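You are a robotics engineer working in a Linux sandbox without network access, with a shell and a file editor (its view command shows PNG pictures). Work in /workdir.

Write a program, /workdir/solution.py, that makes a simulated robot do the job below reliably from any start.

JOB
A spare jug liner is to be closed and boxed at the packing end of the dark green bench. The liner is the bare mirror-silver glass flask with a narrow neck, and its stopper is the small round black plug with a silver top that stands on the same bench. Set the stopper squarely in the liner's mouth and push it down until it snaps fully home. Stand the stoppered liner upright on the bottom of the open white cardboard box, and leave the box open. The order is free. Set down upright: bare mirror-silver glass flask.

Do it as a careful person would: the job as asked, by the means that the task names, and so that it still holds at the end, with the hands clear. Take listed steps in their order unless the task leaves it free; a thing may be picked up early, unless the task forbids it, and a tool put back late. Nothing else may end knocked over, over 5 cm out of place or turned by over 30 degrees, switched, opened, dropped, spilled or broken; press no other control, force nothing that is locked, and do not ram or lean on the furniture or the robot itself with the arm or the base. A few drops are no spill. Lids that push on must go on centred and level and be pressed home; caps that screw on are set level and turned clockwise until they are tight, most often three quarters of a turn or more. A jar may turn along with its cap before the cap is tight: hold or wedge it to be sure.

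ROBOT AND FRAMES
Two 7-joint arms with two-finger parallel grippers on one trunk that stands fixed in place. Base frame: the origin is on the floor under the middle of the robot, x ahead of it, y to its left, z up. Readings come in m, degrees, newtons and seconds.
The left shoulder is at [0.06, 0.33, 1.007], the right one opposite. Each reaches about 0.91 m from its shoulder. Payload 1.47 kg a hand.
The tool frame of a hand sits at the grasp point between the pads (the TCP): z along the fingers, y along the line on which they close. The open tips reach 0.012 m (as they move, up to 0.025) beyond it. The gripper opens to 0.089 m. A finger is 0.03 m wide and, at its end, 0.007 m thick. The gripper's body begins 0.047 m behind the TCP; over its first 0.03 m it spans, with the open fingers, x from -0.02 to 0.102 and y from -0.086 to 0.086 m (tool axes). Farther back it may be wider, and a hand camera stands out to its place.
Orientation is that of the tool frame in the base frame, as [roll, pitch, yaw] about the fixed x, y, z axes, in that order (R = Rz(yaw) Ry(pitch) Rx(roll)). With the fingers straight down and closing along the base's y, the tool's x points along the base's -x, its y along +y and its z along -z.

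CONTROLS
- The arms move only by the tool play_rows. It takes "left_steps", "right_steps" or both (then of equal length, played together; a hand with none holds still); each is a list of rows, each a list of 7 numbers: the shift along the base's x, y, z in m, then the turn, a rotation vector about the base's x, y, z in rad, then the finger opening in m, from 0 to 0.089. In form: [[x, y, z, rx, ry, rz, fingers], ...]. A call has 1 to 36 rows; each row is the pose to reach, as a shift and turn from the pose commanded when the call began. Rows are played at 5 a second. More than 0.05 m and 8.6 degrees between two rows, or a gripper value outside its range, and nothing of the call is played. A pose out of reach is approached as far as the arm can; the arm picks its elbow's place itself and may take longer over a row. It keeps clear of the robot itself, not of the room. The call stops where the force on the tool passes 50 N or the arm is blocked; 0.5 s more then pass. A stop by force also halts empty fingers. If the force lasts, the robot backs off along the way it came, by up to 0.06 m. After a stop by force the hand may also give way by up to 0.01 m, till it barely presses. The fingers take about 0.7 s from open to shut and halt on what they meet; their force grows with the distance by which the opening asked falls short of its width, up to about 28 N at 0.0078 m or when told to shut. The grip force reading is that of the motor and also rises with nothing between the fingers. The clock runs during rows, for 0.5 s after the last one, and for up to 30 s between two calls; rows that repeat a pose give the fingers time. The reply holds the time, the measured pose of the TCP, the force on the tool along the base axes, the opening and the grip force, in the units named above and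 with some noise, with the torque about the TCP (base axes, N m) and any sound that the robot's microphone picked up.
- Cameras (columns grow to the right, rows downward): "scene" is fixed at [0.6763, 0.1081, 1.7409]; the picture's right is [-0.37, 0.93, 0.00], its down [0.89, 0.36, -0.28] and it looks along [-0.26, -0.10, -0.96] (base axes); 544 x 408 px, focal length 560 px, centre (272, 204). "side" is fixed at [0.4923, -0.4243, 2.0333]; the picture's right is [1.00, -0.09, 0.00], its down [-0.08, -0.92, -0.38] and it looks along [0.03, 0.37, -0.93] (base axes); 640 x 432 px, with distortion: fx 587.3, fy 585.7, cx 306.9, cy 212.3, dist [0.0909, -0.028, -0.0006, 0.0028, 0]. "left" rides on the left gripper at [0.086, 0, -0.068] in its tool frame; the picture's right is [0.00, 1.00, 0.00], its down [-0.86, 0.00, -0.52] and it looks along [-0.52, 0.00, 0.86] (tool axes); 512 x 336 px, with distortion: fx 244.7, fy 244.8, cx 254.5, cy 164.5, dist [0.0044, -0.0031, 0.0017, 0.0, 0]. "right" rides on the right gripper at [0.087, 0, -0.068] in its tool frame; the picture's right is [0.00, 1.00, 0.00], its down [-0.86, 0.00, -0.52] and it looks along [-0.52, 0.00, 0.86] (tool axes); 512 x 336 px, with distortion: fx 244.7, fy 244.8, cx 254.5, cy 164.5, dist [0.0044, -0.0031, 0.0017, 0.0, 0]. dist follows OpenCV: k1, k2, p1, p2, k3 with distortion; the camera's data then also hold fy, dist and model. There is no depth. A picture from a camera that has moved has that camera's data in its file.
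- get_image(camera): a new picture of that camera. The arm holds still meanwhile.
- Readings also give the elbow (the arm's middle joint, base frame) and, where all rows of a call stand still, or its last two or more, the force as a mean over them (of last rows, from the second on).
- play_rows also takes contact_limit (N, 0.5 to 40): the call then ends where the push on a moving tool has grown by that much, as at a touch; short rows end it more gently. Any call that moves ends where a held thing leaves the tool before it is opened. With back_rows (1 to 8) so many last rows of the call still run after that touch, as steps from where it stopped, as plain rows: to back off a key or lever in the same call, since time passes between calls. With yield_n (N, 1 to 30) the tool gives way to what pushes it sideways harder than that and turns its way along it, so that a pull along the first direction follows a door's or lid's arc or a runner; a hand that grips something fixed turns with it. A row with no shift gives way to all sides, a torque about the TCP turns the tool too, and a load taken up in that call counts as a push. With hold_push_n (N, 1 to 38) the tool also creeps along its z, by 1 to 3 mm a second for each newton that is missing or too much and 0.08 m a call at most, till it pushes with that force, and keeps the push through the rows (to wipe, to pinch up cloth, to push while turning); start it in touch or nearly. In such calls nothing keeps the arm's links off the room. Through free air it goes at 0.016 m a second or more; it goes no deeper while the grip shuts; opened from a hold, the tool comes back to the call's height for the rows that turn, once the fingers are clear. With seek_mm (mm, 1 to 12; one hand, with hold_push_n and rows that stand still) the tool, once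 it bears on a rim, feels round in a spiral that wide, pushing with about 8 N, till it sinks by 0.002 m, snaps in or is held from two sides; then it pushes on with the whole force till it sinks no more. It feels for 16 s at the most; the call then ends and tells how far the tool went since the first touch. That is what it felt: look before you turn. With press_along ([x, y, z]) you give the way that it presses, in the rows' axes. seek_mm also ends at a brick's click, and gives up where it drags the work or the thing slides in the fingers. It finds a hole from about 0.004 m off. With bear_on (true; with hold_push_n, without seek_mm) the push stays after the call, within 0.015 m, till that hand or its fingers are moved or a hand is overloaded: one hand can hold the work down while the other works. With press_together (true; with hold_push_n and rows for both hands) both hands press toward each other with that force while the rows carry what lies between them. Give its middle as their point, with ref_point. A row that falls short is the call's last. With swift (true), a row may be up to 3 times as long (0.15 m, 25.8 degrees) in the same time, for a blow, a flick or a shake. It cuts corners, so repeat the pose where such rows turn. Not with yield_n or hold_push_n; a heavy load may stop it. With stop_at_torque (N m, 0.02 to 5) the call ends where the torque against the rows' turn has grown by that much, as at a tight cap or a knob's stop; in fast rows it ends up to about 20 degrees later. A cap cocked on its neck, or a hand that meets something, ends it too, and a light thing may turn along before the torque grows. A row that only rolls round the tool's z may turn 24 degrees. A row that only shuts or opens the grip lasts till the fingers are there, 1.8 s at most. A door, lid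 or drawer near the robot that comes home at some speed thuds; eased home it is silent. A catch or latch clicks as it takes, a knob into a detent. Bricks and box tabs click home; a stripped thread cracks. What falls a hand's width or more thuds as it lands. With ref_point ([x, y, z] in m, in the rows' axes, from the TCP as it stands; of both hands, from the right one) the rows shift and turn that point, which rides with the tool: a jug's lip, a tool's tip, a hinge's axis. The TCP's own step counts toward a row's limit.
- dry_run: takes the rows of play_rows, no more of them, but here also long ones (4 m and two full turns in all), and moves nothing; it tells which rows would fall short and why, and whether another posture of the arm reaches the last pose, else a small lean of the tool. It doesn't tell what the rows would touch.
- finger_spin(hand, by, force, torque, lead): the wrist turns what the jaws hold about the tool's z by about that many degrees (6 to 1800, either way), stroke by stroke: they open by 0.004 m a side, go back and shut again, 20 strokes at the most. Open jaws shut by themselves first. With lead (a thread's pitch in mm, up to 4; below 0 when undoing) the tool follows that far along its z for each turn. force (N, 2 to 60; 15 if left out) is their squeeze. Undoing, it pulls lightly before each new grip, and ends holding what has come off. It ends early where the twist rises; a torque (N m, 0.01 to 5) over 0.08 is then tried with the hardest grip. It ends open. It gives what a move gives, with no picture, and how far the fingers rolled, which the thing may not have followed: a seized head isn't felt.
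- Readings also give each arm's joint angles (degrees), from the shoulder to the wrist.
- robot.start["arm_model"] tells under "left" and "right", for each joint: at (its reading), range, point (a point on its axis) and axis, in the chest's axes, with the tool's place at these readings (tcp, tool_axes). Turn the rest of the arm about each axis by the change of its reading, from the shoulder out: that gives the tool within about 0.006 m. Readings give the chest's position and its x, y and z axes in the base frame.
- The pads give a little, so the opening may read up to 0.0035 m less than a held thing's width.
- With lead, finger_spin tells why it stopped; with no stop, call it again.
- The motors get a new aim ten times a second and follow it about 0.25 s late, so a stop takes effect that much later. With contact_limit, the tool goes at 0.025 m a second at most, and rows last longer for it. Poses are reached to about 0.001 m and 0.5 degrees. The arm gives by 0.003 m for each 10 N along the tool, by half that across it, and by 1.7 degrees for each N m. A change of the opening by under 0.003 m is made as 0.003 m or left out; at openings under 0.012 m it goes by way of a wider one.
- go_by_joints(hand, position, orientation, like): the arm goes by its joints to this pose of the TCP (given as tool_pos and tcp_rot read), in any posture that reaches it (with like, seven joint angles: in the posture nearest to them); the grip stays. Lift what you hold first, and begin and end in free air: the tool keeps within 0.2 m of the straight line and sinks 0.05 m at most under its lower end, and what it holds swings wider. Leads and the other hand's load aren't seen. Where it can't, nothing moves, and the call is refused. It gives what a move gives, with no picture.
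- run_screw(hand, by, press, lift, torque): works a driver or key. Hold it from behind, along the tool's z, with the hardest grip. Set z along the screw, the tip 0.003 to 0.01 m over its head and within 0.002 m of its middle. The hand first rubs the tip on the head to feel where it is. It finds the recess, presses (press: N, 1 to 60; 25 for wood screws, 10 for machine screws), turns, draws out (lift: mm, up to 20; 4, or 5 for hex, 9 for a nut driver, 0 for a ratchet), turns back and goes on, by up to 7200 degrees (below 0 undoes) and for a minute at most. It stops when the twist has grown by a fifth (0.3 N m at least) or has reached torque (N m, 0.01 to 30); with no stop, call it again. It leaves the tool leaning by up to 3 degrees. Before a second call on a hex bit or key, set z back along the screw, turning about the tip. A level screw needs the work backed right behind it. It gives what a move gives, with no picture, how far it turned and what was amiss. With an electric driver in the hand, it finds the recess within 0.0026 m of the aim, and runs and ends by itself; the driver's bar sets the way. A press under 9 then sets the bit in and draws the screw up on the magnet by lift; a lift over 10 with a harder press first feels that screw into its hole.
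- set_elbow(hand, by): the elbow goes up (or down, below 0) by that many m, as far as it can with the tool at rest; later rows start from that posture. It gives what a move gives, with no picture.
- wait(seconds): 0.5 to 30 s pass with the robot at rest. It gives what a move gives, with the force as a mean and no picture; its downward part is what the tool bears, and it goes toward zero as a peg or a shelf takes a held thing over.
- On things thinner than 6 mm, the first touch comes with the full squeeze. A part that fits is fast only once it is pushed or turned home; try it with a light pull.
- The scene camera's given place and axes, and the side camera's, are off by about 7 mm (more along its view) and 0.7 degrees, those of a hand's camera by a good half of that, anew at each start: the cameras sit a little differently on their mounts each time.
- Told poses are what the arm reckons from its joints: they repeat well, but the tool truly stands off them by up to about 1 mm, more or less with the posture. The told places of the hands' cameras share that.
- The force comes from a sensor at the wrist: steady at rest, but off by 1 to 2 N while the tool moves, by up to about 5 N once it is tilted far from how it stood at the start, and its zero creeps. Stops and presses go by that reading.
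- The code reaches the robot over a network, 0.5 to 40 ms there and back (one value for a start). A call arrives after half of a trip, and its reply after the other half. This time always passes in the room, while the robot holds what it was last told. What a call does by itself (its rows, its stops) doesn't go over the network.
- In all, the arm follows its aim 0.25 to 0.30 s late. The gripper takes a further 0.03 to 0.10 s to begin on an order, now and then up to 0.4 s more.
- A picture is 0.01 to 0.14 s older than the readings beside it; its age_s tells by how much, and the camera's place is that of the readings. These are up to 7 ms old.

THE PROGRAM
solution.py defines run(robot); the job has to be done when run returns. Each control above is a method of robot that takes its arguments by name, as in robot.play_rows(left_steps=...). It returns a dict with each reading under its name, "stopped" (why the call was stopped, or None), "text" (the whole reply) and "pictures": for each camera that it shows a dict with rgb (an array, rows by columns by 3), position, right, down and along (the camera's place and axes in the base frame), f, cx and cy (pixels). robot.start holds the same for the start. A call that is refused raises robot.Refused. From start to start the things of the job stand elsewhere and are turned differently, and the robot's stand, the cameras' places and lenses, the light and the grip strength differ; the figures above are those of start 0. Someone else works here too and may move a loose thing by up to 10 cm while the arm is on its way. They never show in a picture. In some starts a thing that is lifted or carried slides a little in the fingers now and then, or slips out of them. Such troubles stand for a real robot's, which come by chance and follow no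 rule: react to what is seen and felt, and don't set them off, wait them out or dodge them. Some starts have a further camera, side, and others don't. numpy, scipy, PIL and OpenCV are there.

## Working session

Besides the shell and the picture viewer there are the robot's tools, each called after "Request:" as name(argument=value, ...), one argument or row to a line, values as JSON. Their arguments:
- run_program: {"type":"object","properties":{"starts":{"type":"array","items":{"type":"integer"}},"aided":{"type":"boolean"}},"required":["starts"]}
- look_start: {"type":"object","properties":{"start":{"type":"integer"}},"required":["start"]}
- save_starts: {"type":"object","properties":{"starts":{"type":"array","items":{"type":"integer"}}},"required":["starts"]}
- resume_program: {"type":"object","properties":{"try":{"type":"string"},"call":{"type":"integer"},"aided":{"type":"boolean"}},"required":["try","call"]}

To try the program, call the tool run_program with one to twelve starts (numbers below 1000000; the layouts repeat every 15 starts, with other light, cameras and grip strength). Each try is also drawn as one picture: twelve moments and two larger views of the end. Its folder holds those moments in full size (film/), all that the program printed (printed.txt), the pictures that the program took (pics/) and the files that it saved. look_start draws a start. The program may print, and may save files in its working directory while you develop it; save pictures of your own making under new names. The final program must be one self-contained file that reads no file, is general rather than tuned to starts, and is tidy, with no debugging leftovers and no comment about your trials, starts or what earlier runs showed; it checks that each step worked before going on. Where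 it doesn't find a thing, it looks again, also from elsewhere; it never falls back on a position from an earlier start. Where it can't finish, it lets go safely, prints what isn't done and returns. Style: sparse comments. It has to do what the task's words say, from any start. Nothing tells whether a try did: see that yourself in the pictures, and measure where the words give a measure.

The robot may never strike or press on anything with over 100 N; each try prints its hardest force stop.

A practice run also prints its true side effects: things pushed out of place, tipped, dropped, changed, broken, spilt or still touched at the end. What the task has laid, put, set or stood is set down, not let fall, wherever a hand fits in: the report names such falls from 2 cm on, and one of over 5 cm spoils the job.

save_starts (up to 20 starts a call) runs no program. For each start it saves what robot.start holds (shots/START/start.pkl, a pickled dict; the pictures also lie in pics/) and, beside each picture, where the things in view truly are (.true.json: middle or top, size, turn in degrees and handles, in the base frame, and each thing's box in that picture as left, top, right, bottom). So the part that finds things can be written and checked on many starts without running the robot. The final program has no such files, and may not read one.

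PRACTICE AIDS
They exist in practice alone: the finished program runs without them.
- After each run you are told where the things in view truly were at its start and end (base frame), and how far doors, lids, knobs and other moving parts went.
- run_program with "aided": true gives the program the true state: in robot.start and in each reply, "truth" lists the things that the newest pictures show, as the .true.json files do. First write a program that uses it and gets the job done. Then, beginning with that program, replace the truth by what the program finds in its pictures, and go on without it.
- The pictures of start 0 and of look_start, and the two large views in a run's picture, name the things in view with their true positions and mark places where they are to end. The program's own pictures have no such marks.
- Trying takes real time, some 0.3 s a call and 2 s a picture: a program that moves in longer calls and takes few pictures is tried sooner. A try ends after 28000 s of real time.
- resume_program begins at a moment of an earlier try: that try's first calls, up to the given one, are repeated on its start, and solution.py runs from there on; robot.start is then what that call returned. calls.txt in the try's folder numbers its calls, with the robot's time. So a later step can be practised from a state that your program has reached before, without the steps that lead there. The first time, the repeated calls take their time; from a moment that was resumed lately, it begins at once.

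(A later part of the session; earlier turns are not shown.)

```bash
cd /workdir; ls; cat build.sh; wc -l src/*; cat src/a_head.py src/b_world.py
```

```text
build.sh
dev
old
pics
runs
shots
solution.py
src
start0
#!/bin/bash
cd /workdir; cat src/a_head.py src/b_world.py src/c_hand.py src/d_plan.py src/e_see.py src/f_find.py src/g_job.py "$@" > solution.py; python -c "import ast;ast.parse(open('solution.py').read())"; wc -l solution.py
   80 src/a_head.py
  120 src/b_world.py
  294 src/c_hand.py
  144 src/d_plan.py
  260 src/e_see.py
  125 src/f_find.py
  419 src/g_job.py
  150 src/z_aided.py
   65 src/z_dev.py
   13 src/z_exp.py
  146 src/z_tol.py
 1816 total
"""Close a glass jug liner with its stopper and stand it in the open box.

Things are found by matching their known shapes to the pictures. Every grip, view and path is
searched for reach and clearance. The stopper is pressed home on the bench, and the liner is
then carried by it.
"""
import itertools

import cv2
import numpy as np
from scipy import ndimage, spatial
from scipy.spatial.transform import Rotation

UP = np.array([0.0, 0.0, 1.0])
BENCH, BENCH_AREA = 0.75, ((0.42, 0.86), (-0.5, 0.5))
FREE_STRIP = (0.045, 0.15)
TRAVEL_HEIGHT, FAR = 1.15, 0.15

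# Round things as stacks of (radius, bottom, top) cylinders, and their edges as (radius, height).
LINER_HEIGHT = 0.151
LINER_SOLID = [(0.05, 0.0, 0.115), (0.037, 0.115, 0.132), (0.026, 0.132, LINER_HEIGHT)]
STOPPER_HEIGHT, CAP_WIDTH = 0.055, 0.07
STOPPER_SOLID = [(0.016, 0.0, 0.021), (0.028, 0.021, 0.04), (0.035, 0.04, STOPPER_HEIGHT)]
RIM, MOUTH, DOME = (0.02315, 0.1497), (0.0171, 0.1485), (0.02074, 0.0537)
CAP = [(0.0338, 0.04), (0.0347, 0.0483), (0.0317, 0.0525)]
COLLAR = [(0.028, 0.04), (0.0274, 0.0222)]
PLUG = [(0.0159, 0.021), (0.0159, 0.0007)]

# The liner as (radius, height): its profile, spheres that fill it, and its bright part when it lies.
NECK = [RIM, (0.0235, 0.146), (0.021, 0.134)]
BODY = [(0.021, 0.001), (0.034, 0.011), (0.041, 0.02), (0.0445, 0.029), (0.046, 0.038), (0.0467, 0.048),
        (0.0467, 0.058), (0.0465, 0.069), (0.046, 0.08), (0.045, 0.091), (0.0428, 0.1), (0.0395, 0.109),
        (0.034, 0.118), (0.022, 0.133)]
LINER_SPHERES = [(0.05, 0.046), (0.051, 0.068), (0.049, 0.09), (0.033, 0.122)]
LINER_OUTLINE = [(0.02, 0.002), (0.036, 0.012), (0.043, 0.03), (0.043, 0.095), (0.021, 0.135), (0.021, 0.15)]
LINER_RADIUS, BOTTOM_CURVE, LIP_HEIGHT, LIP_WIDTH = 0.046, 0.042, 0.1475, 0.047

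# Heights over a thing's foot: of the grip on the stopper; of the stopper's foot and the belly on the liner.
GRIP_HEIGHT, SEATED, BELLY = 0.046, 0.138, 0.07

# Box walls as (direction, distance from the middle, half length, height); flaps hinge on top.
BOX_WALLS = [(0, 0.0925, 0.073, 0.215), (90, 0.0725, 0.093, 0.218),
             (180, 0.0925, 0.073, 0.215), (270, 0.0725, 0.093, 0.218)]
FLAP_LENGTH, FLAP_INSET, FLAP_ANGLES = 0.0745, 0.0035, (40, 30, 40, 30)
BOX_FLOOR, BOX_RISE = 0.003, 0.26

WIDE, RELEASE = 0.089, 0.082
CAMERA_MOUNT = np.array([0.086, 0.0, -0.068])
MOUNT_SPREAD = [0.002, 0.002, 0.004, 0.004, 0.004, 0.004]
FEWEST_MARKS = 20
WRIST_REACH, WRIST_BACK, WRIST_OFFSET = 0.634, 0.247, 0.076
UPPER_ARM, FOREARM, ELBOW_SWING = 0.2977, 0.3511, 30
FOREARM_RADII = np.array([0.06, 0.06, 0.07, 0.09, 0.115])


class Setback(Exception):
    """A step did not work; the job goes on from a fresh look."""


def unit(v):
    return v / np.maximum(np.linalg.norm(v, axis=-1, keepdims=True), 1e-9)


def heading(degrees):
    a = np.radians(degrees)
    return np.stack([np.cos(a), np.sin(a), np.zeros_like(a)], -1)


def turn(vector):
    return Rotation.from_rotvec(vector).as_matrix()


def grid(*axes):
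    return np.array(list(itertools.product(*axes)), float)


def raised(pose, height):
    return pose + [0, 0, height, 0, 0]


# ---------------------------------------------------------------- shapes and clearance

def box_plates(box):
    """Walls, then flaps, as (middle of the lower edge, along, up, half length, height).

    A box is [x, y, yaw, four flap angles].
    """
    walls, flaps = [], []
    for (angle, distance, half, height), flap in zip(BOX_WALLS, np.radians(box[3:])):
        out, along = heading(box[2] + angle), heading(box[2] + angle + 90)
        foot = np.array([box[0], box[1], BENCH]) + distance * out
        walls.append((foot, along, UP, half, height))
        flaps.append((foot + height * UP, along, np.cos(flap) * UP + np.sin(flap) * out,
                      half - FLAP_INSET, FLAP_LENGTH))
    return walls + flaps


def box_distance(points, box):
    nearest = np.full(points.shape[:-1], np.inf)
    for foot, along, up, half, height in box_plates(box):
        axes = np.stack([along, up, np.cross(along, up)], 1)
        local = points @ axes - (foot + up * height / 2) @ axes
        beyond = np.maximum(np.abs(local) - [half, height / 2, 0], 0)
        nearest = np.minimum(nearest, np.einsum('...i,...i', beyond, beyond))
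    return np.sqrt(nearest) - 0.0015


def standing(foot):
    return np.asarray(foot), np.eye(3)


def lying(mouth):
    """The foot and axes of a liner on its side, from the [x, y, z, heading] of its mouth."""
    axis = heading(mouth[3])
    return mouth[:3] - LINER_HEIGHT * axis, np.column_stack([np.cross(UP, axis), UP, axis])


def solid_distance(points, solid, foot, axes):
    local = (points - foot) @ axes
    height, radius = local[..., 2], np.linalg.norm(local[..., :2], axis=-1)
    return np.min([np.hypot(np.maximum(radius - r, 0),
                            np.maximum(np.maximum(low - height, height - high), 0))
                   for r, low, high in solid], 0)


class World:
    """Where things are believed to be: the bench's edge, the box, the feet of liner and stopper, the jugs.

    A liner that lies on its side is known by its mouth instead.
    Until the box is known, all the space that it could take up counts as filled.
    """

    def __init__(self):
        self.forget()

    def forget(self):
        self.edge = self.box = self.liner = self.fallen = self.stopper = self.jugs = None

    def distance(self, points, skip=()):
        found = [np.full(points.shape[:-1], FAR)]
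        if 'bench' not in skip:
            before = 0 if self.edge is None else np.maximum(self.edge - 0.03 - points[..., 0], 0)
            found.append(points[..., 2] - BENCH + np.minimum(before, 0.08))
        if self.box is None:
            found.append(np.hypot(np.maximum(BENCH_AREA[0][0] - points[..., 0], 0),
                                  np.maximum(points[..., 2] - BENCH - 0.29, 0)))
        elif 'box' not in skip:
            found.append(box_distance(points, self.box))
        if self.liner is not None and 'liner' not in skip:
            found.append(solid_distance(points, LINER_SOLID, *standing(self.liner)))
        if self.fallen is not None and 'liner' not in skip:
            found.append(solid_distance(points, LINER_SOLID, *lying(self.fallen)))
        if self.stopper is not None and 'stopper' not in skip:
            found.append(solid_distance(points, STOPPER_SOLID, *standing(self.stopper)))
        if self.jugs is not None:
            found.append(self.jugs.query(points, distance_upper_bound=FAR)[0])
        return np.min(found, 0)


def hand_spheres(opening):
    """The hand as rows of [x, y, z, radius] in the tool frame."""
    tip, knuckle_y, knuckle_z = (np.interp(opening, [0, 0.07, WIDE], v) for v in
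                                 ([0.025, 0.02, 0.014], [0.045, 0.07, 0.077], [-0.05, -0.056, -0.064]))
    finger = opening / 2 + 0.006
    rows = [(0.092, 0, -0.078, 0.021), (0.07, 0, -0.096, 0.01), (0.05, 0, -0.11, 0.01),
            (-0.038, 0, -0.095, 0.024), (0, 0, -0.07, 0.028), (0, 0, -0.17, 0.043),
            (0, 0, -0.21, 0.043), (0, 0, -0.25, 0.045)]
    for s in (-1, 1):
        rows += [(x, s * finger, tip - back, 0.008) for x in (-0.009, 0.009)
                 for back in (0.006, 0.022, 0.038)]
        rows += [(0, s * knuckle_y, knuckle_z, 0.011),
                 (0, s * (knuckle_y + finger) / 2, (knuckle_z + tip - 0.04) / 2, 0.013),
                 (0, s * 0.027, -0.07, 0.029), (0, s * 0.021, -0.1, 0.034), (0, s * 0.013, -0.133, 0.039),
                 (0.015, s * 0.042, -0.056, 0.012), (-0.015, s * 0.042, -0.056, 0.012)]
    return np.array(rows)


def gripped(grip):
    """The stopper's foot and axes in the tool frame.

    A grip is the cap's [ahead, across, up] from the TCP, and the tool's tilt that holds it upright.
    """
    upright = turn([0, np.radians(grip[3] - 180), 0])
    return upright @ (grip[:3] - GRIP_HEIGHT * UP), upright


def load_of(grip, with_liner):
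    """The point by which a load is steered, and the load as spheres, in the tool frame."""
    rows = [(0, 0, 0.013, 0.019), (0, 0, 0.034, 0.03)]
    rows += [(0.025 * x, 0.025 * y, 0.047, 0.012) for x, y, _ in heading(np.arange(0, 360, 45))]
    if with_liner:
        rows += [(0, 0, height - SEATED, radius) for radius, height in LINER_SPHERES]
    foot, upright = gripped(grip)
    return foot + with_liner * (BELLY - SEATED) * upright[:, 2], carried(np.array(rows), foot, upright)


def carried(spheres, origin, axes):
    return np.column_stack([origin + spheres[:, :3] @ axes.T, spheres[:, 3]])
```

```bash
cd /workdir; cat src/c_hand.py src/d_plan.py
```

```text
# ---------------------------------------------------------------- arms

class Hand:
    """One arm. A pose is [x, y, z, yaw, tilt] of a point that rides with the tool.

    Tilt is about the closing line. A pose out of reach leans toward the shoulder about that point.
    """

    def __init__(self, robot, name, world):
        self.robot, self.name, self.world = robot, name, world
        self.side = 1 if name == 'left' else -1
        self.reading = dict(robot.start)
        self.shoulder = (np.array(self.reading['chest position'])
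                         + self.reading['arm_model'][name]['point'][0])
        self.aim = self.measured()
        self.opening = WIDE
        self.point, self.grip, self.load = np.zeros(3), None, None
        self.snapped = False
        x_axis = self.aim[1][:, 0]
        self.pose = np.array([*self.aim[0], np.degrees(np.arctan2(-x_axis[1], -x_axis[0])), 0.0])

    def call(self, control, **arguments):
        try:
            reply = getattr(self.robot, control)(**arguments)
        except self.robot.Refused as refusal:
            raise Setback(f'the robot refused a move: {refusal}') from None
        self.reading.update(reply)
        self.snapped |= 'snap' in str(reply.get('heard'))

    def read(self, key):
        return np.array(self.reading[f'{self.name}_{key}'])

    def measured(self):
        return self.read('tool_pos'), Rotation.from_euler('xyz', self.read('tcp_rot'), degrees=True).as_matrix()

    def bearing(self, place):
        return np.degrees(np.arctan2(*(np.asarray(place)[..., :2] - self.shoulder[:2]).T[::-1]))

    def yaws(self, place, step=15):
        """The yaws that the last joint allows over this place."""
        return self.bearing(place) + self.side * np.arange(35, 336, step)

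    def wound(self, yaw, place):
        """This yaw within the turn that the last joint has over this place."""
        return self.bearing(place) + self.side * (self.side * (yaw - self.bearing(place)) % 360)

    def wrist(self, tcp, axes):
        along = axes[..., 2]
        flange = tcp - WRIST_BACK * along
        home = self.shoulder - flange
        return flange + WRIST_OFFSET * unit(home - np.sum(home * along, -1, keepdims=True) * along)

    def frames(self, poses, point=None):
        """The TCPs, tool axes, leans and wrist distances of these poses."""
        poses = np.atleast_2d(poses)
        point = self.point if point is None else point
        place = poses[:, :3]
        angles = np.column_stack([180 - poses[:, 4], poses[:, 3]])
        upright = Rotation.from_euler('yz', angles, degrees=True).as_matrix()
        hinge = np.cross(unit((place - self.shoulder) * [1, 1, 0]), UP)

        def leaned(rows, lean):
            axes = turn(hinge[rows] * np.radians(lean)[:, None]) @ upright[rows]
            tcp = place[rows] - axes @ point
            return tcp, axes, np.linalg.norm(self.wrist(tcp, axes) - self.shoulder, axis=1)

        every, lean = np.arange(len(poses)), np.zeros(len(poses))
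        far = every[leaned(every, lean)[2] > WRIST_REACH]
        if len(far):
            low, high = np.zeros(len(far)), np.full(len(far), 40.0)
            for _ in range(7):
                middle = (low + high) / 2
                short = leaned(far, middle)[2] > WRIST_REACH
                low, high = np.where(short, middle, low), np.where(short, high, middle)
            lean[far] = high
        tcp, axes, stretch = leaned(every, lean)
        return tcp, axes, lean, stretch

    def elbow(self, wrist, swing):
        """The elbow's place when it is swung outward from its highest by so many degrees."""
        span = np.linalg.norm(wrist - self.shoulder, axis=-1, keepdims=True)
        along = (wrist - self.shoulder) / span
        part = (span ** 2 + UPPER_ARM ** 2 - FOREARM ** 2) / (2 * span)
        up, swing = unit(UP - along[..., 2:] * along), np.radians(swing)
        aside = np.cos(swing) * up + self.side * np.sin(swing) * np.cross(up, along)
        return self.shoulder + part * along + np.sqrt(np.maximum(UPPER_ARM ** 2 - part ** 2, 0)) * aside

    def wrist_turns(self, tcp, axes):
        """Whether the last joint is off its stops and the wrist is not stretched straight."""
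        wrist = self.wrist(tcp, axes)
        x, y, z = np.einsum('ni,nij->jn', unit(self.elbow(wrist, ELBOW_SWING / 2) - wrist), axes)
        return (np.abs(np.degrees(np.arctan2(y, x))) > 28) & (np.abs(z) < 0.95)

    def forearm_clearance(self, tcp, axes, skip):
        wrist = self.wrist(tcp, axes)
        centres = np.linspace(wrist, self.elbow(wrist, ELBOW_SWING), len(FOREARM_RADII), axis=1)
        return (self.world.distance(centres, skip) - FOREARM_RADII).min(1)

    def clearance(self, tcp, axes, spheres, skip=()):
        centres = tcp[:, None] + spheres[:, :3] @ axes.transpose(0, 2, 1)
        return (self.world.distance(centres, skip) - spheres[:, 3]).min(1)

    def room(self, poses, skip=(), point=None, load=None, opening=None):
        """Clearance (below 0 where out of reach), lean and wrist distance at each pose."""
        tcp, axes, lean, stretch = self.frames(poses, point)
        load = self.load if load is None else load
        opening = opening or (WIDE if load is None else CAP_WIDTH)
        free = np.minimum(self.clearance(tcp, axes, hand_spheres(opening), skip),
                          self.forearm_clearance(tcp, axes, skip))
        if load is not None:
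            free = np.minimum(free, self.clearance(tcp, axes, load, (*skip, 'bench')))
        reachable = (stretch <= WRIST_REACH + 0.002) & (stretch > 0.25)
        return np.where(reachable, free, -0.1), lean, stretch

    def path_room(self, paths, point, load):
        """The least clearance along each path with the liner; below 0 where it would pitch by leaning."""
        free = np.full(len(paths), -0.1)
        if len(paths):
            poses = paths.reshape(-1, 5)
            tcp, axes, lean, _ = self.frames(poses, point)
            pitch = lean * np.cos(np.radians(poses[:, 3] - self.bearing(poses)))
            able = ((np.abs(pitch) < 5) & (lean < 30) & self.wrist_turns(tcp, axes)).reshape(len(paths), -1).all(1)
            if able.any():
                room = self.room(paths[able].reshape(-1, 5), ('liner',), point, load, RELEASE)[0]
                free[able] = room.reshape(able.sum(), -1).min(1)
        return free

    def set_point(self, point):
        self.point = np.array(point, float)
        self.pose[:3] = self.aim[0] + self.aim[1] @ self.point

    def hold(self, grip, with_liner=False):
        """Note how the stopper sits in the fingers; None for an empty hand."""
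        self.grip = grip
        point, self.load = (np.zeros(3), None) if grip is None else load_of(grip, with_liner)
        self.set_point(point)

    def body(self):
        """The hand, its load and the arm as spheres in the base frame."""
        tcp, axes = self.measured()
        own = hand_spheres(self.read('opening'))
        joints = [self.wrist(tcp, axes), self.read('elbow'), self.shoulder]
        links = np.concatenate([np.linspace(a, b, 7) for a, b in zip(joints, joints[1:])])
        return np.vstack([carried(own if self.load is None else np.vstack([own, self.load]), tcp, axes),
                          np.column_stack([links, np.full(len(links), 0.06)])])

    def jaws(self):
        own = hand_spheres(self.read('opening'))
        return carried(own[(np.abs(own[:, 1]) > 0.03) & (own[:, 3] < 0.014)], *self.measured())

    def steps(self, tcps, axes):
        turns = Rotation.from_matrix(np.array(axes) @ self.aim[1].T).as_rotvec()
        rows = np.column_stack([np.array(tcps) - self.aim[0], turns, np.full(len(turns), self.opening)])
        return {f'{self.name}_steps': rows.tolist()}

    def reaches(self, path):
        self.call('dry_run', **self.steps(*self.frames(path)[:2]))
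        return 'would fall short' not in self.reading['text']

    def play(self, tcps, axes, **options):
        """Send these frames as the rows of one call; tell whether it ran to its end."""
        self.call('play_rows', **self.steps(tcps, axes), **options)
        stopped = self.reading['stopped']
        self.aim = self.measured() if stopped else (np.array(tcps[-1]), np.array(axes[-1]))
        return not stopped

    def follow(self, path, step=0.035, twist=7.0, **options):
        """Move through these poses; tell whether the last one was reached."""
        corners = [self.pose, *np.atleast_2d(path)]
        fine = np.concatenate([np.linspace(a, b, 300) for a, b in zip(corners, corners[1:])])
        tcp, axes = self.frames(fine)[:2]
        tcp, axes = np.vstack([[self.aim[0]], tcp]), np.vstack([[self.aim[1]], axes])
        angle = np.degrees(Rotation.from_matrix(axes[1:] @ axes[:-1].transpose(0, 2, 1)).magnitude())
        effort = np.cumsum(np.maximum(np.linalg.norm(np.diff(tcp, axis=0), axis=1) / step, angle / twist))
        count = int(np.ceil(effort[-1])) + 1
        marks = np.interp(np.arange(1, count + 2), [0, 1, count, count + 1],
                          [0, 0.5 / count, 1 - 0.5 / count, 1]) * effort[-1]
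        picks = np.minimum(np.searchsorted(effort, marks), len(fine) - 1)
        picks[-1] = len(fine) - 1
        swept = np.cumsum(angle)[picks]
        parts = max(int(np.ceil(len(picks) / 36)), int(np.ceil(swept[-1] / 150)))
        while any(np.ptp(s) > 160 for s in np.array_split(swept, parts)):
            parts += 1
        for part in np.array_split(picks, parts):
            done = self.play(tcp[part + 1], axes[part + 1], **options)
            here, turned = self.measured()
            if not done or np.linalg.norm(here - self.aim[0]) > 0.006:
                gap = (np.linalg.norm(tcp[1:] - here, axis=1)
                       + 0.05 * np.linalg.norm(axes[1:] - turned, axis=(1, 2)))
                self.aim, self.pose = (here, turned), fine[gap.argmin()].copy()
                self.set_point(self.point)
                return False
            self.pose = fine[part[-1]].copy()
        return True

    def route(self, goal):
        """The shortest of a family of up-back-and-over paths that keeps its distance, and whether it is clear."""
        start, goal = self.pose, np.array(goal, float)
        top = max(start[2], goal[2])
        paths = [np.array([start, start, (start + goal) / 2, (start + goal) / 2, goal, goal])]
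        for rise, lift, first, last, late in grid((0, 0.05, 0.1, 0.17, 0.25), (0.3, 1), (0, 0.07, 0.15),
                                                  (0, 0.07, 0.15), (0, 1)):
            a, b, c, d = start.copy(), start.copy(), goal.copy(), goal.copy()
            b[2] = c[2] = top + rise
            a[2], d[2] = a[2] + lift * (b[2] - a[2]), d[2] + lift * (c[2] - d[2])
            b[:2] -= first * heading(self.bearing(start))[:2]
            c[:2] -= last * heading(self.bearing(goal))[:2]
            if late and first + last == 0:
                continue
            if late:
                b[0] = c[0] = min(b[0], c[0])
            paths.append(np.array([start, a, b, c, d, goal]))
        lengths = [np.linalg.norm(np.diff(p[:, :3], axis=0), axis=1).sum() for p in paths]
        wanted = min(0.025, self.room([start, goal])[0].min() - 0.003)
        best = (-np.inf, None)
        for index in np.argsort(lengths, kind='stable'):
            path = paths[index]
            counts = [2 + int(np.linalg.norm((b - a) * [1, 1, 1, 0.002, 0.004]) / 0.012)
                      for a, b in zip(path, path[1:])]
            free = self.room(np.concatenate([np.linspace(a, b, n) for a, b, n in
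                                             zip(path, path[1:], counts)]))[0].min()
            if free > best[0] + 0.001:
                best = (free, path[1:])
            if free >= wanted:
                break
        return best[1], best[0] >= min(wanted, 0.004)

    def move(self, path, **options):
        if not self.follow(path, **options):
            raise Setback(f'the {self.name} hand was stopped on its way ({self.reading["stopped"]})')

    def raise_elbow(self):
        if self.read('elbow')[2] < self.elbow(self.wrist(*self.aim), 0.7 * ELBOW_SWING)[2]:
            self.call('set_elbow', hand=self.name, by=0.2)

    def travel(self, goal):
        path, clear = self.route(goal)
        if not clear:
            raise Setback(f'the {self.name} hand has no clear way')
        self.raise_elbow()
        self.move(path, **({} if self.load is None else {'step': 0.025, 'twist': 5}))

    def trim(self):
        """Take out what the tool stands off its aim."""
        wanted, self.aim = self.aim, self.measured()
        self.play([wanted[0]] * 2, [wanted[1]] * 2)

    def touch_down(self, pose):
        """Sink gently toward this pose; gives the height over it at which the load came to rest."""
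        free = self.follow(pose, step=0.003, contact_limit=3)
        if free or not self.holds():
            raise Setback('nothing bore the load where it should have')
        return self.pose[2] - pose[2]

    def fingers(self, opening):
        self.opening = opening
        self.play([self.aim[0]] * 4, [self.aim[1]] * 4)

    def force(self):
        self.call('wait', seconds=0.6)
        return self.read('mean force')

    def holds(self, width=CAP_WIDTH):
        return self.opening == 0 and abs(self.read('opening') - width) < 0.005

    def press(self, most):
        """Push straight down in small steps until a snap is heard or the push is too hard; then ease off."""
        (start, level), rest = self.measured(), self.force()
        self.snapped = False
        for _ in range(16):
            here, axes = self.measured()
            shift = (start - here) * [1, 1, 0] - 0.003 * UP
            self.play([self.aim[0] + shift] * 3, [level @ axes.T @ self.aim[1]] * 3)
            push, sunk = (self.read('mean force') - rest)[2], start[2] - self.measured()[0][2]
            if self.snapped or self.reading['stopped'] or push > most or sunk > 0.009:
                break
        eased = np.array([*start[:2], self.measured()[0][2]])
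        self.play([(self.aim[0] + eased) / 2, eased, eased], [self.aim[1], level, level])
        self.set_point(self.point)
        return self.snapped

    def let_go(self, opening=WIDE):
        self.fingers(opening)
        self.hold(None)
        self.move(raised(self.pose, 0.06), step=0.012)

    def park(self):
        goal = np.array([0.33, 0.33 * self.side, TRAVEL_HEIGHT, 70 * self.side, 0])
        if self.grip is not None:
            goal[[2, 4]] = TRAVEL_HEIGHT - 0.08, self.grip[3]
        if np.abs(self.pose - goal).max() > 0.005:
            self.travel(goal)


# ---------------------------------------------------------------- choosing grips and views

def best_station(hand, places, tilt, rises, level, skip, near, **holding):
    """The best pose at one of these places, judged along the way straight up from it.

    Up to the rise `level` the tool may not lean. Gives (merit, pose, clearance).
    """
    poses = np.array([[*place, yaw, tilt] for place in places for yaw in hand.yaws(places[0])])
    column = np.repeat(poses[:, None], len(rises), 1)
    column[..., 2] += rises
    free, lean, stretch = (v.reshape(len(poses), -1) for v in hand.room(column.reshape(-1, 5), skip, **holding))
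    low = np.asarray(rises) <= level
    free = np.where(lean[:, low].max(1) > 0, -0.1, free.min(1))
    merit = (np.minimum(free, 0.012) + 0.35 * np.clip(free, 0.012, 0.025)
             + 0.1 * np.minimum(WRIST_REACH - stretch[:, low].max(1), 0.03)
             - 6e-5 * lean.max(1) - 6e-6 * np.abs(poses[:, 3] - near)
             - 0.05 * np.linalg.norm(poses[:, :3] - places[0], axis=1))
    best = merit.argmax()
    return merit[best], poses[best], free[best]


def plan_pick(hand, foot, tilt):
    return best_station(hand, [foot + GRIP_HEIGHT * UP], tilt, [0, 0.02, 0.04, 0.06], 0.02,
                        ('stopper',), hand.pose[3])


def plan_insert(hand, grip, near):
    """Where the stopper's foot goes in the mouth."""
    point, load = load_of(grip, False)
    return best_station(hand, [hand.world.liner + SEATED * UP], grip[3], [0, 0.02, 0.04, 0.06], 0.03,
                        ('stopper', 'liner'), near, point=point, load=load, opening=WIDE)


def plan_boxing(hand, grip, near):
    """Where the liner's belly goes in the box."""
    box = hand.world.box
    middle = np.array([box[0], box[1], BENCH + BOX_FLOOR + BELLY])
    places = [middle + a * heading(box[2]) + b * heading(box[2] + 90)
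              for a, b in grid((0, -0.012, 0.012, -0.024, 0.024), (0, -0.008, 0.008))]
    point, load = load_of(grip, True)
    return best_station(hand, places, grip[3], [0, 0.02, 0.045, 0.07, 0.1, 0.14, 0.18, 0.22, BOX_RISE], 0.01,
                        ('stopper', 'liner'), near, point=point, load=load, opening=RELEASE)


def plan_transfer(hands, plan_place):
    """The hand and the pose for taking the stopper so that it can also be put where it goes.

    Also gives the clearance of that choice.
    """
    best = (-np.inf, None, None, 0)
    for hand, tilt in itertools.product(hands, (0, -10, 10, -18, 18, -26, 26, -34)):
        merit, pose, free = plan_pick(hand, hand.world.stopper, tilt)
        cost = 8e-5 * abs(tilt)
        if free > 0 and merit - cost > best[0]:
            other, _, other_free = plan_place(hand, np.array([0, 0, 0, tilt]), pose[3])
            if min(merit, other) - cost > best[0]:
                best = (min(merit, other) - cost, hand, pose, min(free, other_free))
    if best[3] < 0.001:
        raise Setback('no grip leaves room for the hand')
    return best[1:]


def righting_paths(world):
    """Ways for a lying liner's lip as it is stood up, as rows of [x, y, z, heading, rise], and their costs.

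    The bottom rolls on the bench and stays near its front. It may be dragged and swung round, early or all along.
    """
    rise = np.append(np.arange(0, 10, 2.0), np.arange(10, 91, 10))
    sine, cosine, arm = np.sin(np.radians(rise)), np.cos(np.radians(rise)), LIP_HEIGHT - BOTTOM_CURVE
    heights = (BOTTOM_CURVE + arm * sine + (LINER_RADIUS - BOTTOM_CURVE) * cosine
               + np.interp(rise, [0, 2, 10, 30, 45, 75], [0, 0.012, 0.012, 0, 0, 0.003]))
    back = LINER_HEIGHT - LIP_HEIGHT + arm * (1 - cosine)
    lips = np.append(world.fallen[:2], BENCH) - np.outer(back, heading(world.fallen[3])) + np.outer(heights, UP)
    drags = grid(np.arange(-6, 5) * 0.035, np.arange(-4, 5) * 0.04, [0], (0, -35, 35, -70, 70, -105, 105), [0])
    drags = np.concatenate([drags[:, None] * np.minimum(rise / end, 1)[:, None] for end in (70, 10)])
    paths = np.column_stack([lips, np.full(len(rise), world.fallen[3]), rise]) + drags
    bottoms = paths[..., :3] - arm * cosine[:, None] * heading(paths[..., 3])
    astray = np.maximum(world.edge + FREE_STRIP[0] - bottoms[..., 0], bottoms[..., 0] - world.edge - FREE_STRIP[1])
    keep = (astray[:, -1] < 0) & (astray.max(1) < np.maximum(astray[:, 0], 0) + 0.005)
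    paths, drags = paths[keep], drags[keep, -1]
    crowding = np.maximum(0.12 - world.distance(paths[:, -1, :3] - BELLY * UP, ('liner', 'bench')), 0)
    return paths, 0.03 * np.linalg.norm(drags[:, :3], axis=1) + 4e-5 * np.abs(drags[:, 3]) + 0.3 * crowding


def plan_righting(hands):
    """Plans to stand a lying liner up, best first: the hand, the point on its pads that takes the lip, its path.

    The path begins a little way back from the grip.
    """
    lips, costs = righting_paths(hands[0].world)
    if not len(lips):
        return []
    lips, costs, plans = lips[costs.argsort()], np.sort(costs), []
    for hand, way, slope in itertools.product(hands, (1, -1), (70, 60, 45, 30, 15, 0, -13, -26)):
        across, along = np.cos(np.radians(slope)), np.sin(np.radians(slope))
        point = np.array([0.006 * way, 0, 0.016])
        load = np.array([[*(point + (LIP_HEIGHT - height) * np.array([way * across, 0, along])), radius]
                         for radius, height in LINER_SPHERES])
        body = hand_spheres(RELEASE)
        body = body[body[:, 3] > 0.015]
        if (spatial.distance.cdist(body[:, :3], load[:, :3]) - body[:, 3:] - load[:, 3]).min() < -0.003:
            continue
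        first = lips[0, 0]
        grip = np.array([*first[:3], hand.wound(first[3] + 90 - 90 * way, first), -way * slope])
        approach = np.array([grip + [*(0.05 * (along * heading(first[3]) + across * UP)), 0, 0], grip])
        at_grip = min(hand.path_room(approach[None], point, np.append(point, 0)[None])[0], 0.012)
        if at_grip < 0.001:
            continue
        paths = grip + (lips - first) * [1, 1, 1, 1, way]
        able = np.flatnonzero(hand.frames(paths[:, -1], point)[2] == 0)
        for part in np.array_split(able, len(able) // 40 + 1):
            free = np.minimum(hand.path_room(paths[part, 1:], point, load), at_grip)
            if (free > 0.001).any():
                merit = np.where(free > 0.001, free, -1) - costs[part] - 6e-5 * abs(slope - 50)
                plans.append((merit.max(), hand, point, np.vstack([approach, paths[part[merit.argmax()], 1:]])))
                if free.max() > min(at_grip, 0.008) - 0.001:
                    break
    return [plan[1:] for plan in sorted(plans, key=lambda plan: -plan[0])]


def plan_view(hand, target, distance, yaw, skip=(), tilt=0):
    """A pose near this yaw and tilt from which the hand's camera has a free view of the target."""
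    options = grid(hand.yaws(target, 20), (0, -15, 15, 30, 45), (12, 22, 34), (1, 1.25, 1.6))
    if hand.load is not None:
        options = options[options[:, 2] < 25]
    aside = np.radians(options[:, 2])
    sight = np.column_stack([-np.sin(aside), 0 * aside, np.cos(aside)]) * (distance * options[:, 3:])
    axes = Rotation.from_euler('yz', np.column_stack([180 - options[:, 1], options[:, 0]]), degrees=True).as_matrix()
    place = target + np.einsum('nij,nj->ni', axes, hand.point - CAMERA_MOUNT - sight)
    poses = np.column_stack([place, options[:, :2]])
    free, lean, _ = hand.room(poses)
    toward = np.einsum('nij,nj->ni', axes, -sight)
    rays = target + toward[:, None] * np.linspace(0.15, 1, 14)[:, None]
    open_view = hand.world.distance(rays, ('bench', 'liner', 'stopper', *skip)).min(1)
    slant = np.degrees(np.arccos(unit(toward)[:, 2]))
    cost = (np.abs(options[:, 0] - yaw) + 1.5 * np.abs(options[:, 1] - tilt) + np.abs(options[:, 2] - 22)
            + 3 * np.maximum(slant - 30 - tilt, 0) + 100 * (options[:, 3] - 1)
            + 8000 * np.maximum(0.025 - open_view, 0) + 5000 * np.maximum(0.03 - free, 0))
    cost[(free < 0.012) | (lean > 0)] = np.inf
    if not np.isfinite(cost.min()):
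        raise Setback(f'the {hand.name} hand cannot get a view')
    return poses[cost.argmin()]
```

```bash
cd /workdir; cat src/e_see.py src/f_find.py
```

```text
# ---------------------------------------------------------------- pictures

class View:
    """A picture with its camera, that camera's [shift, turn] on its mount, and the doubt left in m."""

    def __init__(self, picture, mount, doubt):
        self.picture, self.mount, self.doubt = picture, mount, doubt
        self.position = np.array(picture['position'])
        self.axes = np.column_stack([picture['right'], picture['down'], picture['along']])
        rgb = cv2.GaussianBlur(np.asarray(picture['rgb'], np.float32), (0, 0), 0.7)
        self.image = rgb / np.percentile(rgb, 90)
        self.valid = np.zeros(rgb.shape[:2], np.float32)
        self.valid[3:-3, 3:-3] = 1

    def project(self, points, mount=None):
        mount = self.mount if mount is None else mount
        local = ((points - self.position) @ self.axes - mount[:3]) @ turn(mount[3:])
        x, y = np.moveaxis(np.clip(local[..., :2] / np.maximum(local[..., 2:], 1e-3), -1.4, 1.4), -1, 0)
        lens = self.picture
        k1, k2, p1, p2, k3 = lens.get('dist', np.zeros(5))
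        r2 = x * x + y * y
        gain = 1 + r2 * (k1 + r2 * (k2 + r2 * k3))
        return np.stack([lens['cx'] + lens['f'] * (x * gain + 2 * p1 * x * y + p2 * (r2 + 2 * x * x)),
                         lens['cy'] + lens.get('fy', lens['f']) * (y * gain + 2 * p2 * x * y + p1 * (r2 + 2 * y * y))], -1)

    def blind(self, spheres):
        """Leave out what these spheres hide."""
        for centre, radius in zip(spheres[:, :3], spheres[:, 3] + 0.004):
            if (centre - self.position) @ self.axes[:, 2] > radius + 0.005:
                hull = cv2.convexHull(self.project(centre + radius * BALL).astype(np.int32))
                cv2.fillConvexPoly(self.valid, hull, 0)

    def sample(self, pixels, image=None):
        flat = pixels.reshape(-1, *pixels.shape[-2:]).astype(np.float32)
        values = cv2.remap(self.image if image is None else image, flat, None, cv2.INTER_LINEAR,
                           borderMode=cv2.BORDER_REPLICATE)
        return values.reshape(*pixels.shape[:-1], *values.shape[2:])

    def sees(self, pixels):
        return self.sample(pixels, self.valid) > 0.99

    def edges(self, pixels, normals, signs, reach):
        """The offset along each normal of the best edge within reach, and its contrast."""
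        offsets = np.arange(-np.ceil(reach) - 1.5, np.ceil(reach) + 1.6, 0.5)
        line = pixels[:, None] + offsets[:, None] * normals[:, None]
        tangents = normals[:, None, ::-1] * [1, -1]
        profile = np.mean([self.sample(line + k * tangents) for k in (-1.5, 0, 1.5)], 0)
        strength, contrast = colour_step(profile[:, :-4], profile[:, 4:], signs[:, None])
        inner = offsets[3:-3]
        before, here, after = strength[:, :-2], strength[:, 1:-1], strength[:, 2:]
        merit = np.sqrt(contrast[:, 1:-1]) * np.exp(-0.5 * (inner / reach) ** 2) * ((here >= before) & (here > after))
        best = np.arange(len(pixels)), merit.argmax(1)
        bend = np.minimum(before[best] - 2 * here[best] + after[best], -1e-9)
        offset = inner[best[1]] + np.clip(0.25 * (before[best] - after[best]) / bend, -0.25, 0.25)
        return offset, contrast[:, 1:-1][best] * (merit[best] > 0)


def colour_step(inside, outside, signs):
    """The size of a step in colour, and its contrast; 0 where the step goes against its sign."""
    change = outside - inside
    grey = change.mean(-1)
    size = np.sqrt(grey ** 2 + 4 * ((change - grey[..., None]) ** 2).mean(-1)) * (signs * grey >= 0)
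    return size, size / ((inside + outside).mean(-1) / 2 + 0.15)


def circles(outline, count=48):
    around = heading(np.arange(count) * 360 / count)
    return np.concatenate([radius * around + height * UP for radius, height in outline])


BALL = circles([(np.cos(a), np.sin(a)) for a in np.radians([-70, -35, 0, 35, 70])], 10)


class Round:
    """Outlines of a round thing. `place` turns the fitted values into its foot and its axes."""

    def __init__(self, parts, rings, place):
        self.parts, self.rings, self.place = parts, rings, place

    def points(self, values, marks):
        foot, axes = self.place(values)
        return foot + marks @ axes.T

    def outline(self, values, view):
        """Pairs of nearby marks on the visible outlines, and the sign of each edge."""
        pixels = [view.project(self.points(values, circles(part))).astype(np.float32) for part, _ in self.parts]
        hulls = [cv2.convexHull(p, returnPoints=False)[:, 0] for p in pixels]
        first, second, signs = [], [], []
        for index, (part, sign) in enumerate(self.parts):
            marks = circles(part)[hulls[index]]
            ahead = np.roll(marks, -1, 0)
            shown = [all(cv2.pointPolygonTest(pixels[k][hulls[k]], tuple(map(float, p)), True) < -3
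                         for k in range(len(hulls)) if k != index and (k < index or len(self.rings) == 0))
                     for p in view.project(self.points(values, (marks + ahead) / 2))]
            first.append(marks[shown])
            second.append(ahead[shown])
            signs.append(np.full(sum(shown), sign))
        foot, axes = self.place(values)
        for ring, sign in self.rings:
            if unit(view.position - foot - ring[1] * axes[:, 2]) @ axes[:, 2] > 0.15:
                marks = circles([ring])[::-1]
                first.append(marks)
                second.append(np.roll(marks, -1, 0))
                signs.append(np.full(len(marks), sign))
        return np.concatenate(first), np.concatenate(second), np.concatenate(signs)


class Box:
    """Edges of the box. A mark is [plate, along it, up it], in parts of the plate's size."""

    def points(self, values, marks):
        foot, along, up, half, height = (np.array(v)[marks[:, 0].astype(int)] for v in zip(*box_plates(values)))
        return foot + along * (half * marks[:, 1])[:, None] + up * (height * marks[:, 2])[:, None]

    def outline(self, values, view):
        first, second = [], []
        for plate in range(8):
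            lines = [((-1, 0), (1, 0), 10), ((1, 0), (1, 1), 8)] if plate < 4 else \
                [((-1, 0), (1, 0), 12), ((-1, 1), (1, 1), 14), ((1, 0), (1, 1), 5), ((-1, 0), (-1, 1), 5)]
            for a, b, count in lines:
                marks = np.linspace((plate, *a), (plate, *b), count + 3)[1:-1]
                first.append(marks[:-1])
                second.append(marks[1:])
        first, second = np.concatenate(first), np.concatenate(second)
        shown = ~hidden_by_box(self.points(values, (first + second) / 2), view.position, values)
        return first[shown], second[shown], np.zeros(shown.sum())


def hidden_by_box(points, eye, box):
    hidden = np.zeros(points.shape[:-1], bool)
    rays = unit(eye - points)
    for foot, along, up, half, height in box_plates(box):
        normal = np.cross(along, up)
        slope = rays @ normal
        run = (foot - points) @ normal / np.where(np.abs(slope) < 1e-6, 1e-6, slope)
        hit = points + run[..., None] * rays - foot
        hidden |= (run > 0.012) & (np.abs(hit @ along) < half + 0.002) & (np.abs(hit @ up - height / 2) < height / 2 + 0.002)
    return hidden


def trace(shape, values, view):
    """The shape's marks that the view shows, with their pixels, normals and signs."""
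    first, second, signs = shape.outline(values, view)
    a, b = (view.project(shape.points(values, marks)) for marks in (first, second))
    keep = view.sees((a + b) / 2)
    return ((first + second) / 2)[keep], ((a + b) / 2)[keep], unit(b - a)[keep, ::-1] * [1, -1], signs[keep]


def nudge(shape, values, view, offsets):
    """The offset values at which the shape's outline lies best on edges."""
    marks, pixels, normals, signs = trace(shape, values, view)
    if len(marks) < FEWEST_MARKS:
        return values
    offsets = np.pad(offsets, ((0, 0), (0, len(values) - offsets.shape[1])))
    slopes = [(view.project(shape.points(values + 1e-4 * step, marks))
               - view.project(shape.points(values, marks))) / 1e-4 for step in np.eye(len(values))]
    moved = pixels + np.tensordot(offsets, slopes, 1)
    contrast = colour_step(view.sample(moved - 1.5 * normals), view.sample(moved + 1.5 * normals), signs)[1]
    return values + offsets[np.minimum(contrast, 0.5).mean(1).argmax()]


class Sighting:
    """The edges that a view shows near the outline of a shape."""

    def __init__(self, shape, values, view, reach=2):
        self.shape, self.view = shape, view
        self.marks, self.pixels, self.normals, signs = trace(shape, values, view)
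        self.weights = self.hits = np.zeros(0)
        if len(signs):
            offsets, contrast = view.edges(self.pixels, self.normals, signs, reach)
            self.pixels = self.pixels + offsets[:, None] * self.normals
            self.weights = np.clip((contrast - 0.04) / 0.12, 0, 1)
            self.hits = self.weights * (np.abs(offsets) < 1.3)

    def errors(self, values, mount=None):
        pixels = self.view.project(self.shape.points(values, self.marks), mount)
        return np.sum((pixels - self.pixels) * self.normals, 1)


def adjust(errors_at, weights, start, centre, spread, scale):
    """Robust Gauss-Newton on pixel errors, with a Gaussian prior."""
    values = start.copy()
    for _ in range(3):
        errors = errors_at(values)
        slopes = np.column_stack([(errors_at(values + 1e-3 * step) - errors) / 1e-3 for step in np.diag(spread)])
        trust = 0.25 * weights / (1 + (errors / scale) ** 2) ** 2
        normal = slopes.T @ (slopes * trust[:, None]) + np.eye(len(values))
        values -= spread * np.linalg.solve(normal, slopes.T @ (trust * errors) + (values - centre) / spread)
    return values


def fit(shape, values, spread, views, reaches=(4, 3, 2)):
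    """Fit the shape to the views; gives its values and the share of its outline that lies on edges."""
    values, spread = np.array(values, float), np.array(spread, float)
    centre = values.copy()
    for reach in (*reaches, 0):
        found = [Sighting(shape, values, view, reach or 2) for view in views]
        hits = np.concatenate([s.hits for s in found])
        if len(hits) < FEWEST_MARKS:
            return values, 0.0
        if not reach:
            return values, hits.mean()
        values = adjust(lambda v: np.concatenate([s.errors(v) for s in found]),
                        np.concatenate([s.weights for s in found]), values, centre, spread, reach / 2)


class Track:
    """The values of a thing for as long as it stays put, and what was believed of them before."""

    def __init__(self, centre, spread):
        self.centre, self.spread = np.array(centre, float), np.array(spread, float)
        self.values = self.centre.copy()


class Camera:
    """A camera whose mount is estimated together with the things that it has seen."""

    def __init__(self, doubt):
        self.doubt = doubt
        self.reset()

    def reset(self):
        self.mount, self.sightings, self.calibrated = np.zeros(6), [], False

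    def learn(self, track, sighting):
        self.sightings.append((track, sighting))
        tracks = list(dict.fromkeys(t for t, _ in self.sightings))
        ends = 6 + np.cumsum([len(t.values) for t in tracks])
        parts = {t: slice(end - len(t.values), end) for t, end in zip(tracks, ends)}
        values = np.concatenate([self.mount, *(t.values for t in tracks)])
        centre = np.concatenate([np.zeros(6), *(t.centre for t in tracks)])
        spread = np.concatenate([MOUNT_SPREAD, *(t.spread for t in tracks)])
        weights = np.concatenate([s.weights for _, s in self.sightings])
        for scale in (30, 4, 1.2):
            values = adjust(lambda v: np.concatenate([s.errors(v[parts[t]], v[:6]) for t, s in self.sightings]),
                            weights, values, centre, spread, scale)
        self.mount[:] = values[:6]
        for t in tracks:
            t.values = values[parts[t]]


def in_hand(tcp, axes):
    def place(grip):
        foot, upright = gripped(grip)
        return tcp + axes @ foot, axes @ upright
    return place


def rim_shape():
    return Round([([RIM], -1)], [(MOUTH, 1)], standing)


def lying_shape():
    return Round([(NECK, 0), (BODY, 0)], [], lying)


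def stopper_shape(place=standing):
    return Round([(CAP, 0), (COLLAR, 0), (PLUG, 0)], [(DOME, -1)], place)


# ---------------------------------------------------------------- searching the bench

def lattice(area, cell, height, margin=0):
    xs, ys = (low + cell * np.arange(-margin, round((high - low) / cell) + margin) for low, high in area)
    return np.stack(np.broadcast_arrays(xs[:, None], ys, height), -1)


def edge_layer(view, points):
    """The view laid on a level plane: its edges' strengths and directions, and where it sees."""
    pixels = view.project(points)
    red, green, blue = np.moveaxis(view.sample(pixels), -1, 0)
    grey = (red + green + blue) / 3
    slopes = [dx + 1j * dy for dx, dy in map(np.gradient, (grey, 1.5 * (green - grey)))]
    slope = np.where(np.abs(slopes[0]) > np.abs(slopes[1]), *slopes)
    contrast = np.abs(slope) / (grey + 0.15)
    seen = ndimage.minimum_filter(view.sees(pixels), 3)
    return seen * contrast ** 2 / (contrast ** 2 + 0.04 ** 2), slope / (np.abs(slope) + 1e-9), seen


def template_scores(view, templates, area, cell, slack):
    """How well each template fits at each place of the area, and what share of it is in view.

    A template has rows of [x, y, height, normal in degrees, sign of the edge].
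    """
    margin = int(max(np.abs(t[:, :2]).max() for t in templates) / cell) + 2
    layers, responses = {}, {}
    rows, columns = lattice(area, cell, 0.0).shape[:2]
    scores, shares = np.zeros((2, len(templates), rows, columns), np.float32)
    for template, score, share in zip(templates, scores, shares):
        for x, y, height, normal, sign in template:
            key = (round(height, 2), round(normal / 10) * 10 % (360 if sign else 180), sign)
            if key[0] not in layers:
                layers[key[0]] = edge_layer(view, lattice(area, cell, height, margin))
            strength, direction, seen = layers[key[0]]
            if key not in responses:
                cosine = (direction * np.complex64(np.exp(-1j * np.radians(key[1])))).real
                aligned = np.square(np.square(np.square(cosine))) * (sign * cosine >= 0)
                responses[key] = cv2.dilate(strength * (aligned - (0.15 if sign else 0.27)),
                                            np.ones((slack, slack), np.uint8))
            i, j = margin + round(x / cell), margin + round(y / cell)
            score += responses[key][i:i + rows, j:j + columns]
            share += seen[i:i + rows, j:j + columns]
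        score /= len(template)
        share /= len(template)
    return scores, shares


def search(views, templates, area, cell, slack=1, count=4):
    """The best places for the templates over all views, as (score, template's number, x, y)."""
    total, weight = 0, 0.5
    for view in views:
        scores, shares = template_scores(view, templates, area, cell, slack)
        size = 2 * round(view.doubt / cell) + 1
        blurred = ndimage.maximum_filter(scores, (1, size, size))
        total, weight = total + 0.9 * blurred + 0.1 * scores, weight + shares
    total = total / weight
    best, which = total.max(0), total.argmax(0)
    places, found = lattice(area, cell, 0.0)[..., :2], []
    for _ in range(count):
        index = np.unravel_index(best.argmax(), best.shape)
        found.append((best[index], which[index], *places[index]))
        best[np.linalg.norm(places - places[index], axis=-1) < 0.04] = -1
    return found


def ring_template(level, rings):
    angles = np.arange(0, 360, 10.0)
    return np.concatenate([np.column_stack([radius * heading(angles) + (level + height) * UP, angles, sign + 0 * angles])
                           for (radius, height), sign in rings])


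def lying_template(yaw):
    """The liner on its side, about its mouth."""
    half = np.array([height - LINER_HEIGHT + 1j * radius for radius, height in LINER_OUTLINE])
    corners = np.concatenate([half, half[::-1].conj(), half[:1]]) * np.exp(1j * np.radians(yaw))
    return np.array([[p.real, p.imag, BENCH + 0.05, np.angle(1j * (b - a), deg=True), -1]
                     for a, b in zip(corners, corners[1:])
                     for p in np.linspace(a, b, 2 * round(abs(b - a) / 0.009) + 1)[1::2]])


def box_template(yaw):
    rows = []
    for (foot, along, up, half, height), wall in zip(box_plates([0, 0, yaw, *FLAP_ANGLES])[4:], BOX_WALLS):
        for part, rise in itertools.product(np.linspace(-0.9, 0.9, 7), (0, height)):
            rows.append([*(foot + part * half * along + rise * up), yaw + wall[0], 0])
    return np.array(rows)


def green_part(view, points):
    """How green these points look; 0 where they are out of view or of another colour."""
    pixels = view.project(points)
    red, green, blue = np.moveaxis(view.sample(pixels), -1, 0)
    return green * (view.sees(pixels) & (green > 1.25 * red) & (green > 1.05 * blue))


def find_edge(views):
    """The x at which the green of the bench begins."""
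    points = lattice(((0.36, 0.64), (-0.3, 0.3)), 0.004, BENCH)
    green = np.any([green_part(view, points) > 0 for view in views], 0).mean(1)
    return points[(green > 0.5 * green.max()).argmax(), 0, 0]


def find_jugs(views, box):
    """Points of the space over the bench that is black in every view of it."""
    heights = np.arange(0.02, 0.21, 0.03)
    points = np.stack([lattice(((0.44, 0.95), (-0.6, 0.65)), 0.008, BENCH + height) for height in heights])
    bench = lattice(((0.5, 0.8), (-0.3, 0.3)), 0.02, BENCH)
    seen_by, clear_in = np.zeros((2, *points.shape[:3]))
    for view in views:
        green = green_part(view, bench)
        if np.count_nonzero(green) < 20:
            continue
        black = (view.image.max(2) < 0.55 * np.median(green[green > 0])).astype(np.uint8)
        black = cv2.morphologyEx(black, cv2.MORPH_CLOSE, np.ones((11, 11), np.uint8))
        black = cv2.dilate(black, np.ones((9, 9), np.uint8)).astype(np.float32)
        pixels = view.project(points)
        seen = view.sees(pixels) & ~hidden_by_box(points, view.position, box)
        seen_by += seen
        clear_in += seen & (view.sample(pixels, black) < 0.5)
    dark = (seen_by >= 2) & (clear_in == 0)
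    lumps = ndimage.label(dark)[0]
    bulky = np.unique(lumps[ndimage.binary_erosion(dark, np.ones((3, 7, 7)))])
    return points[np.isin(lumps, bulky)]
```

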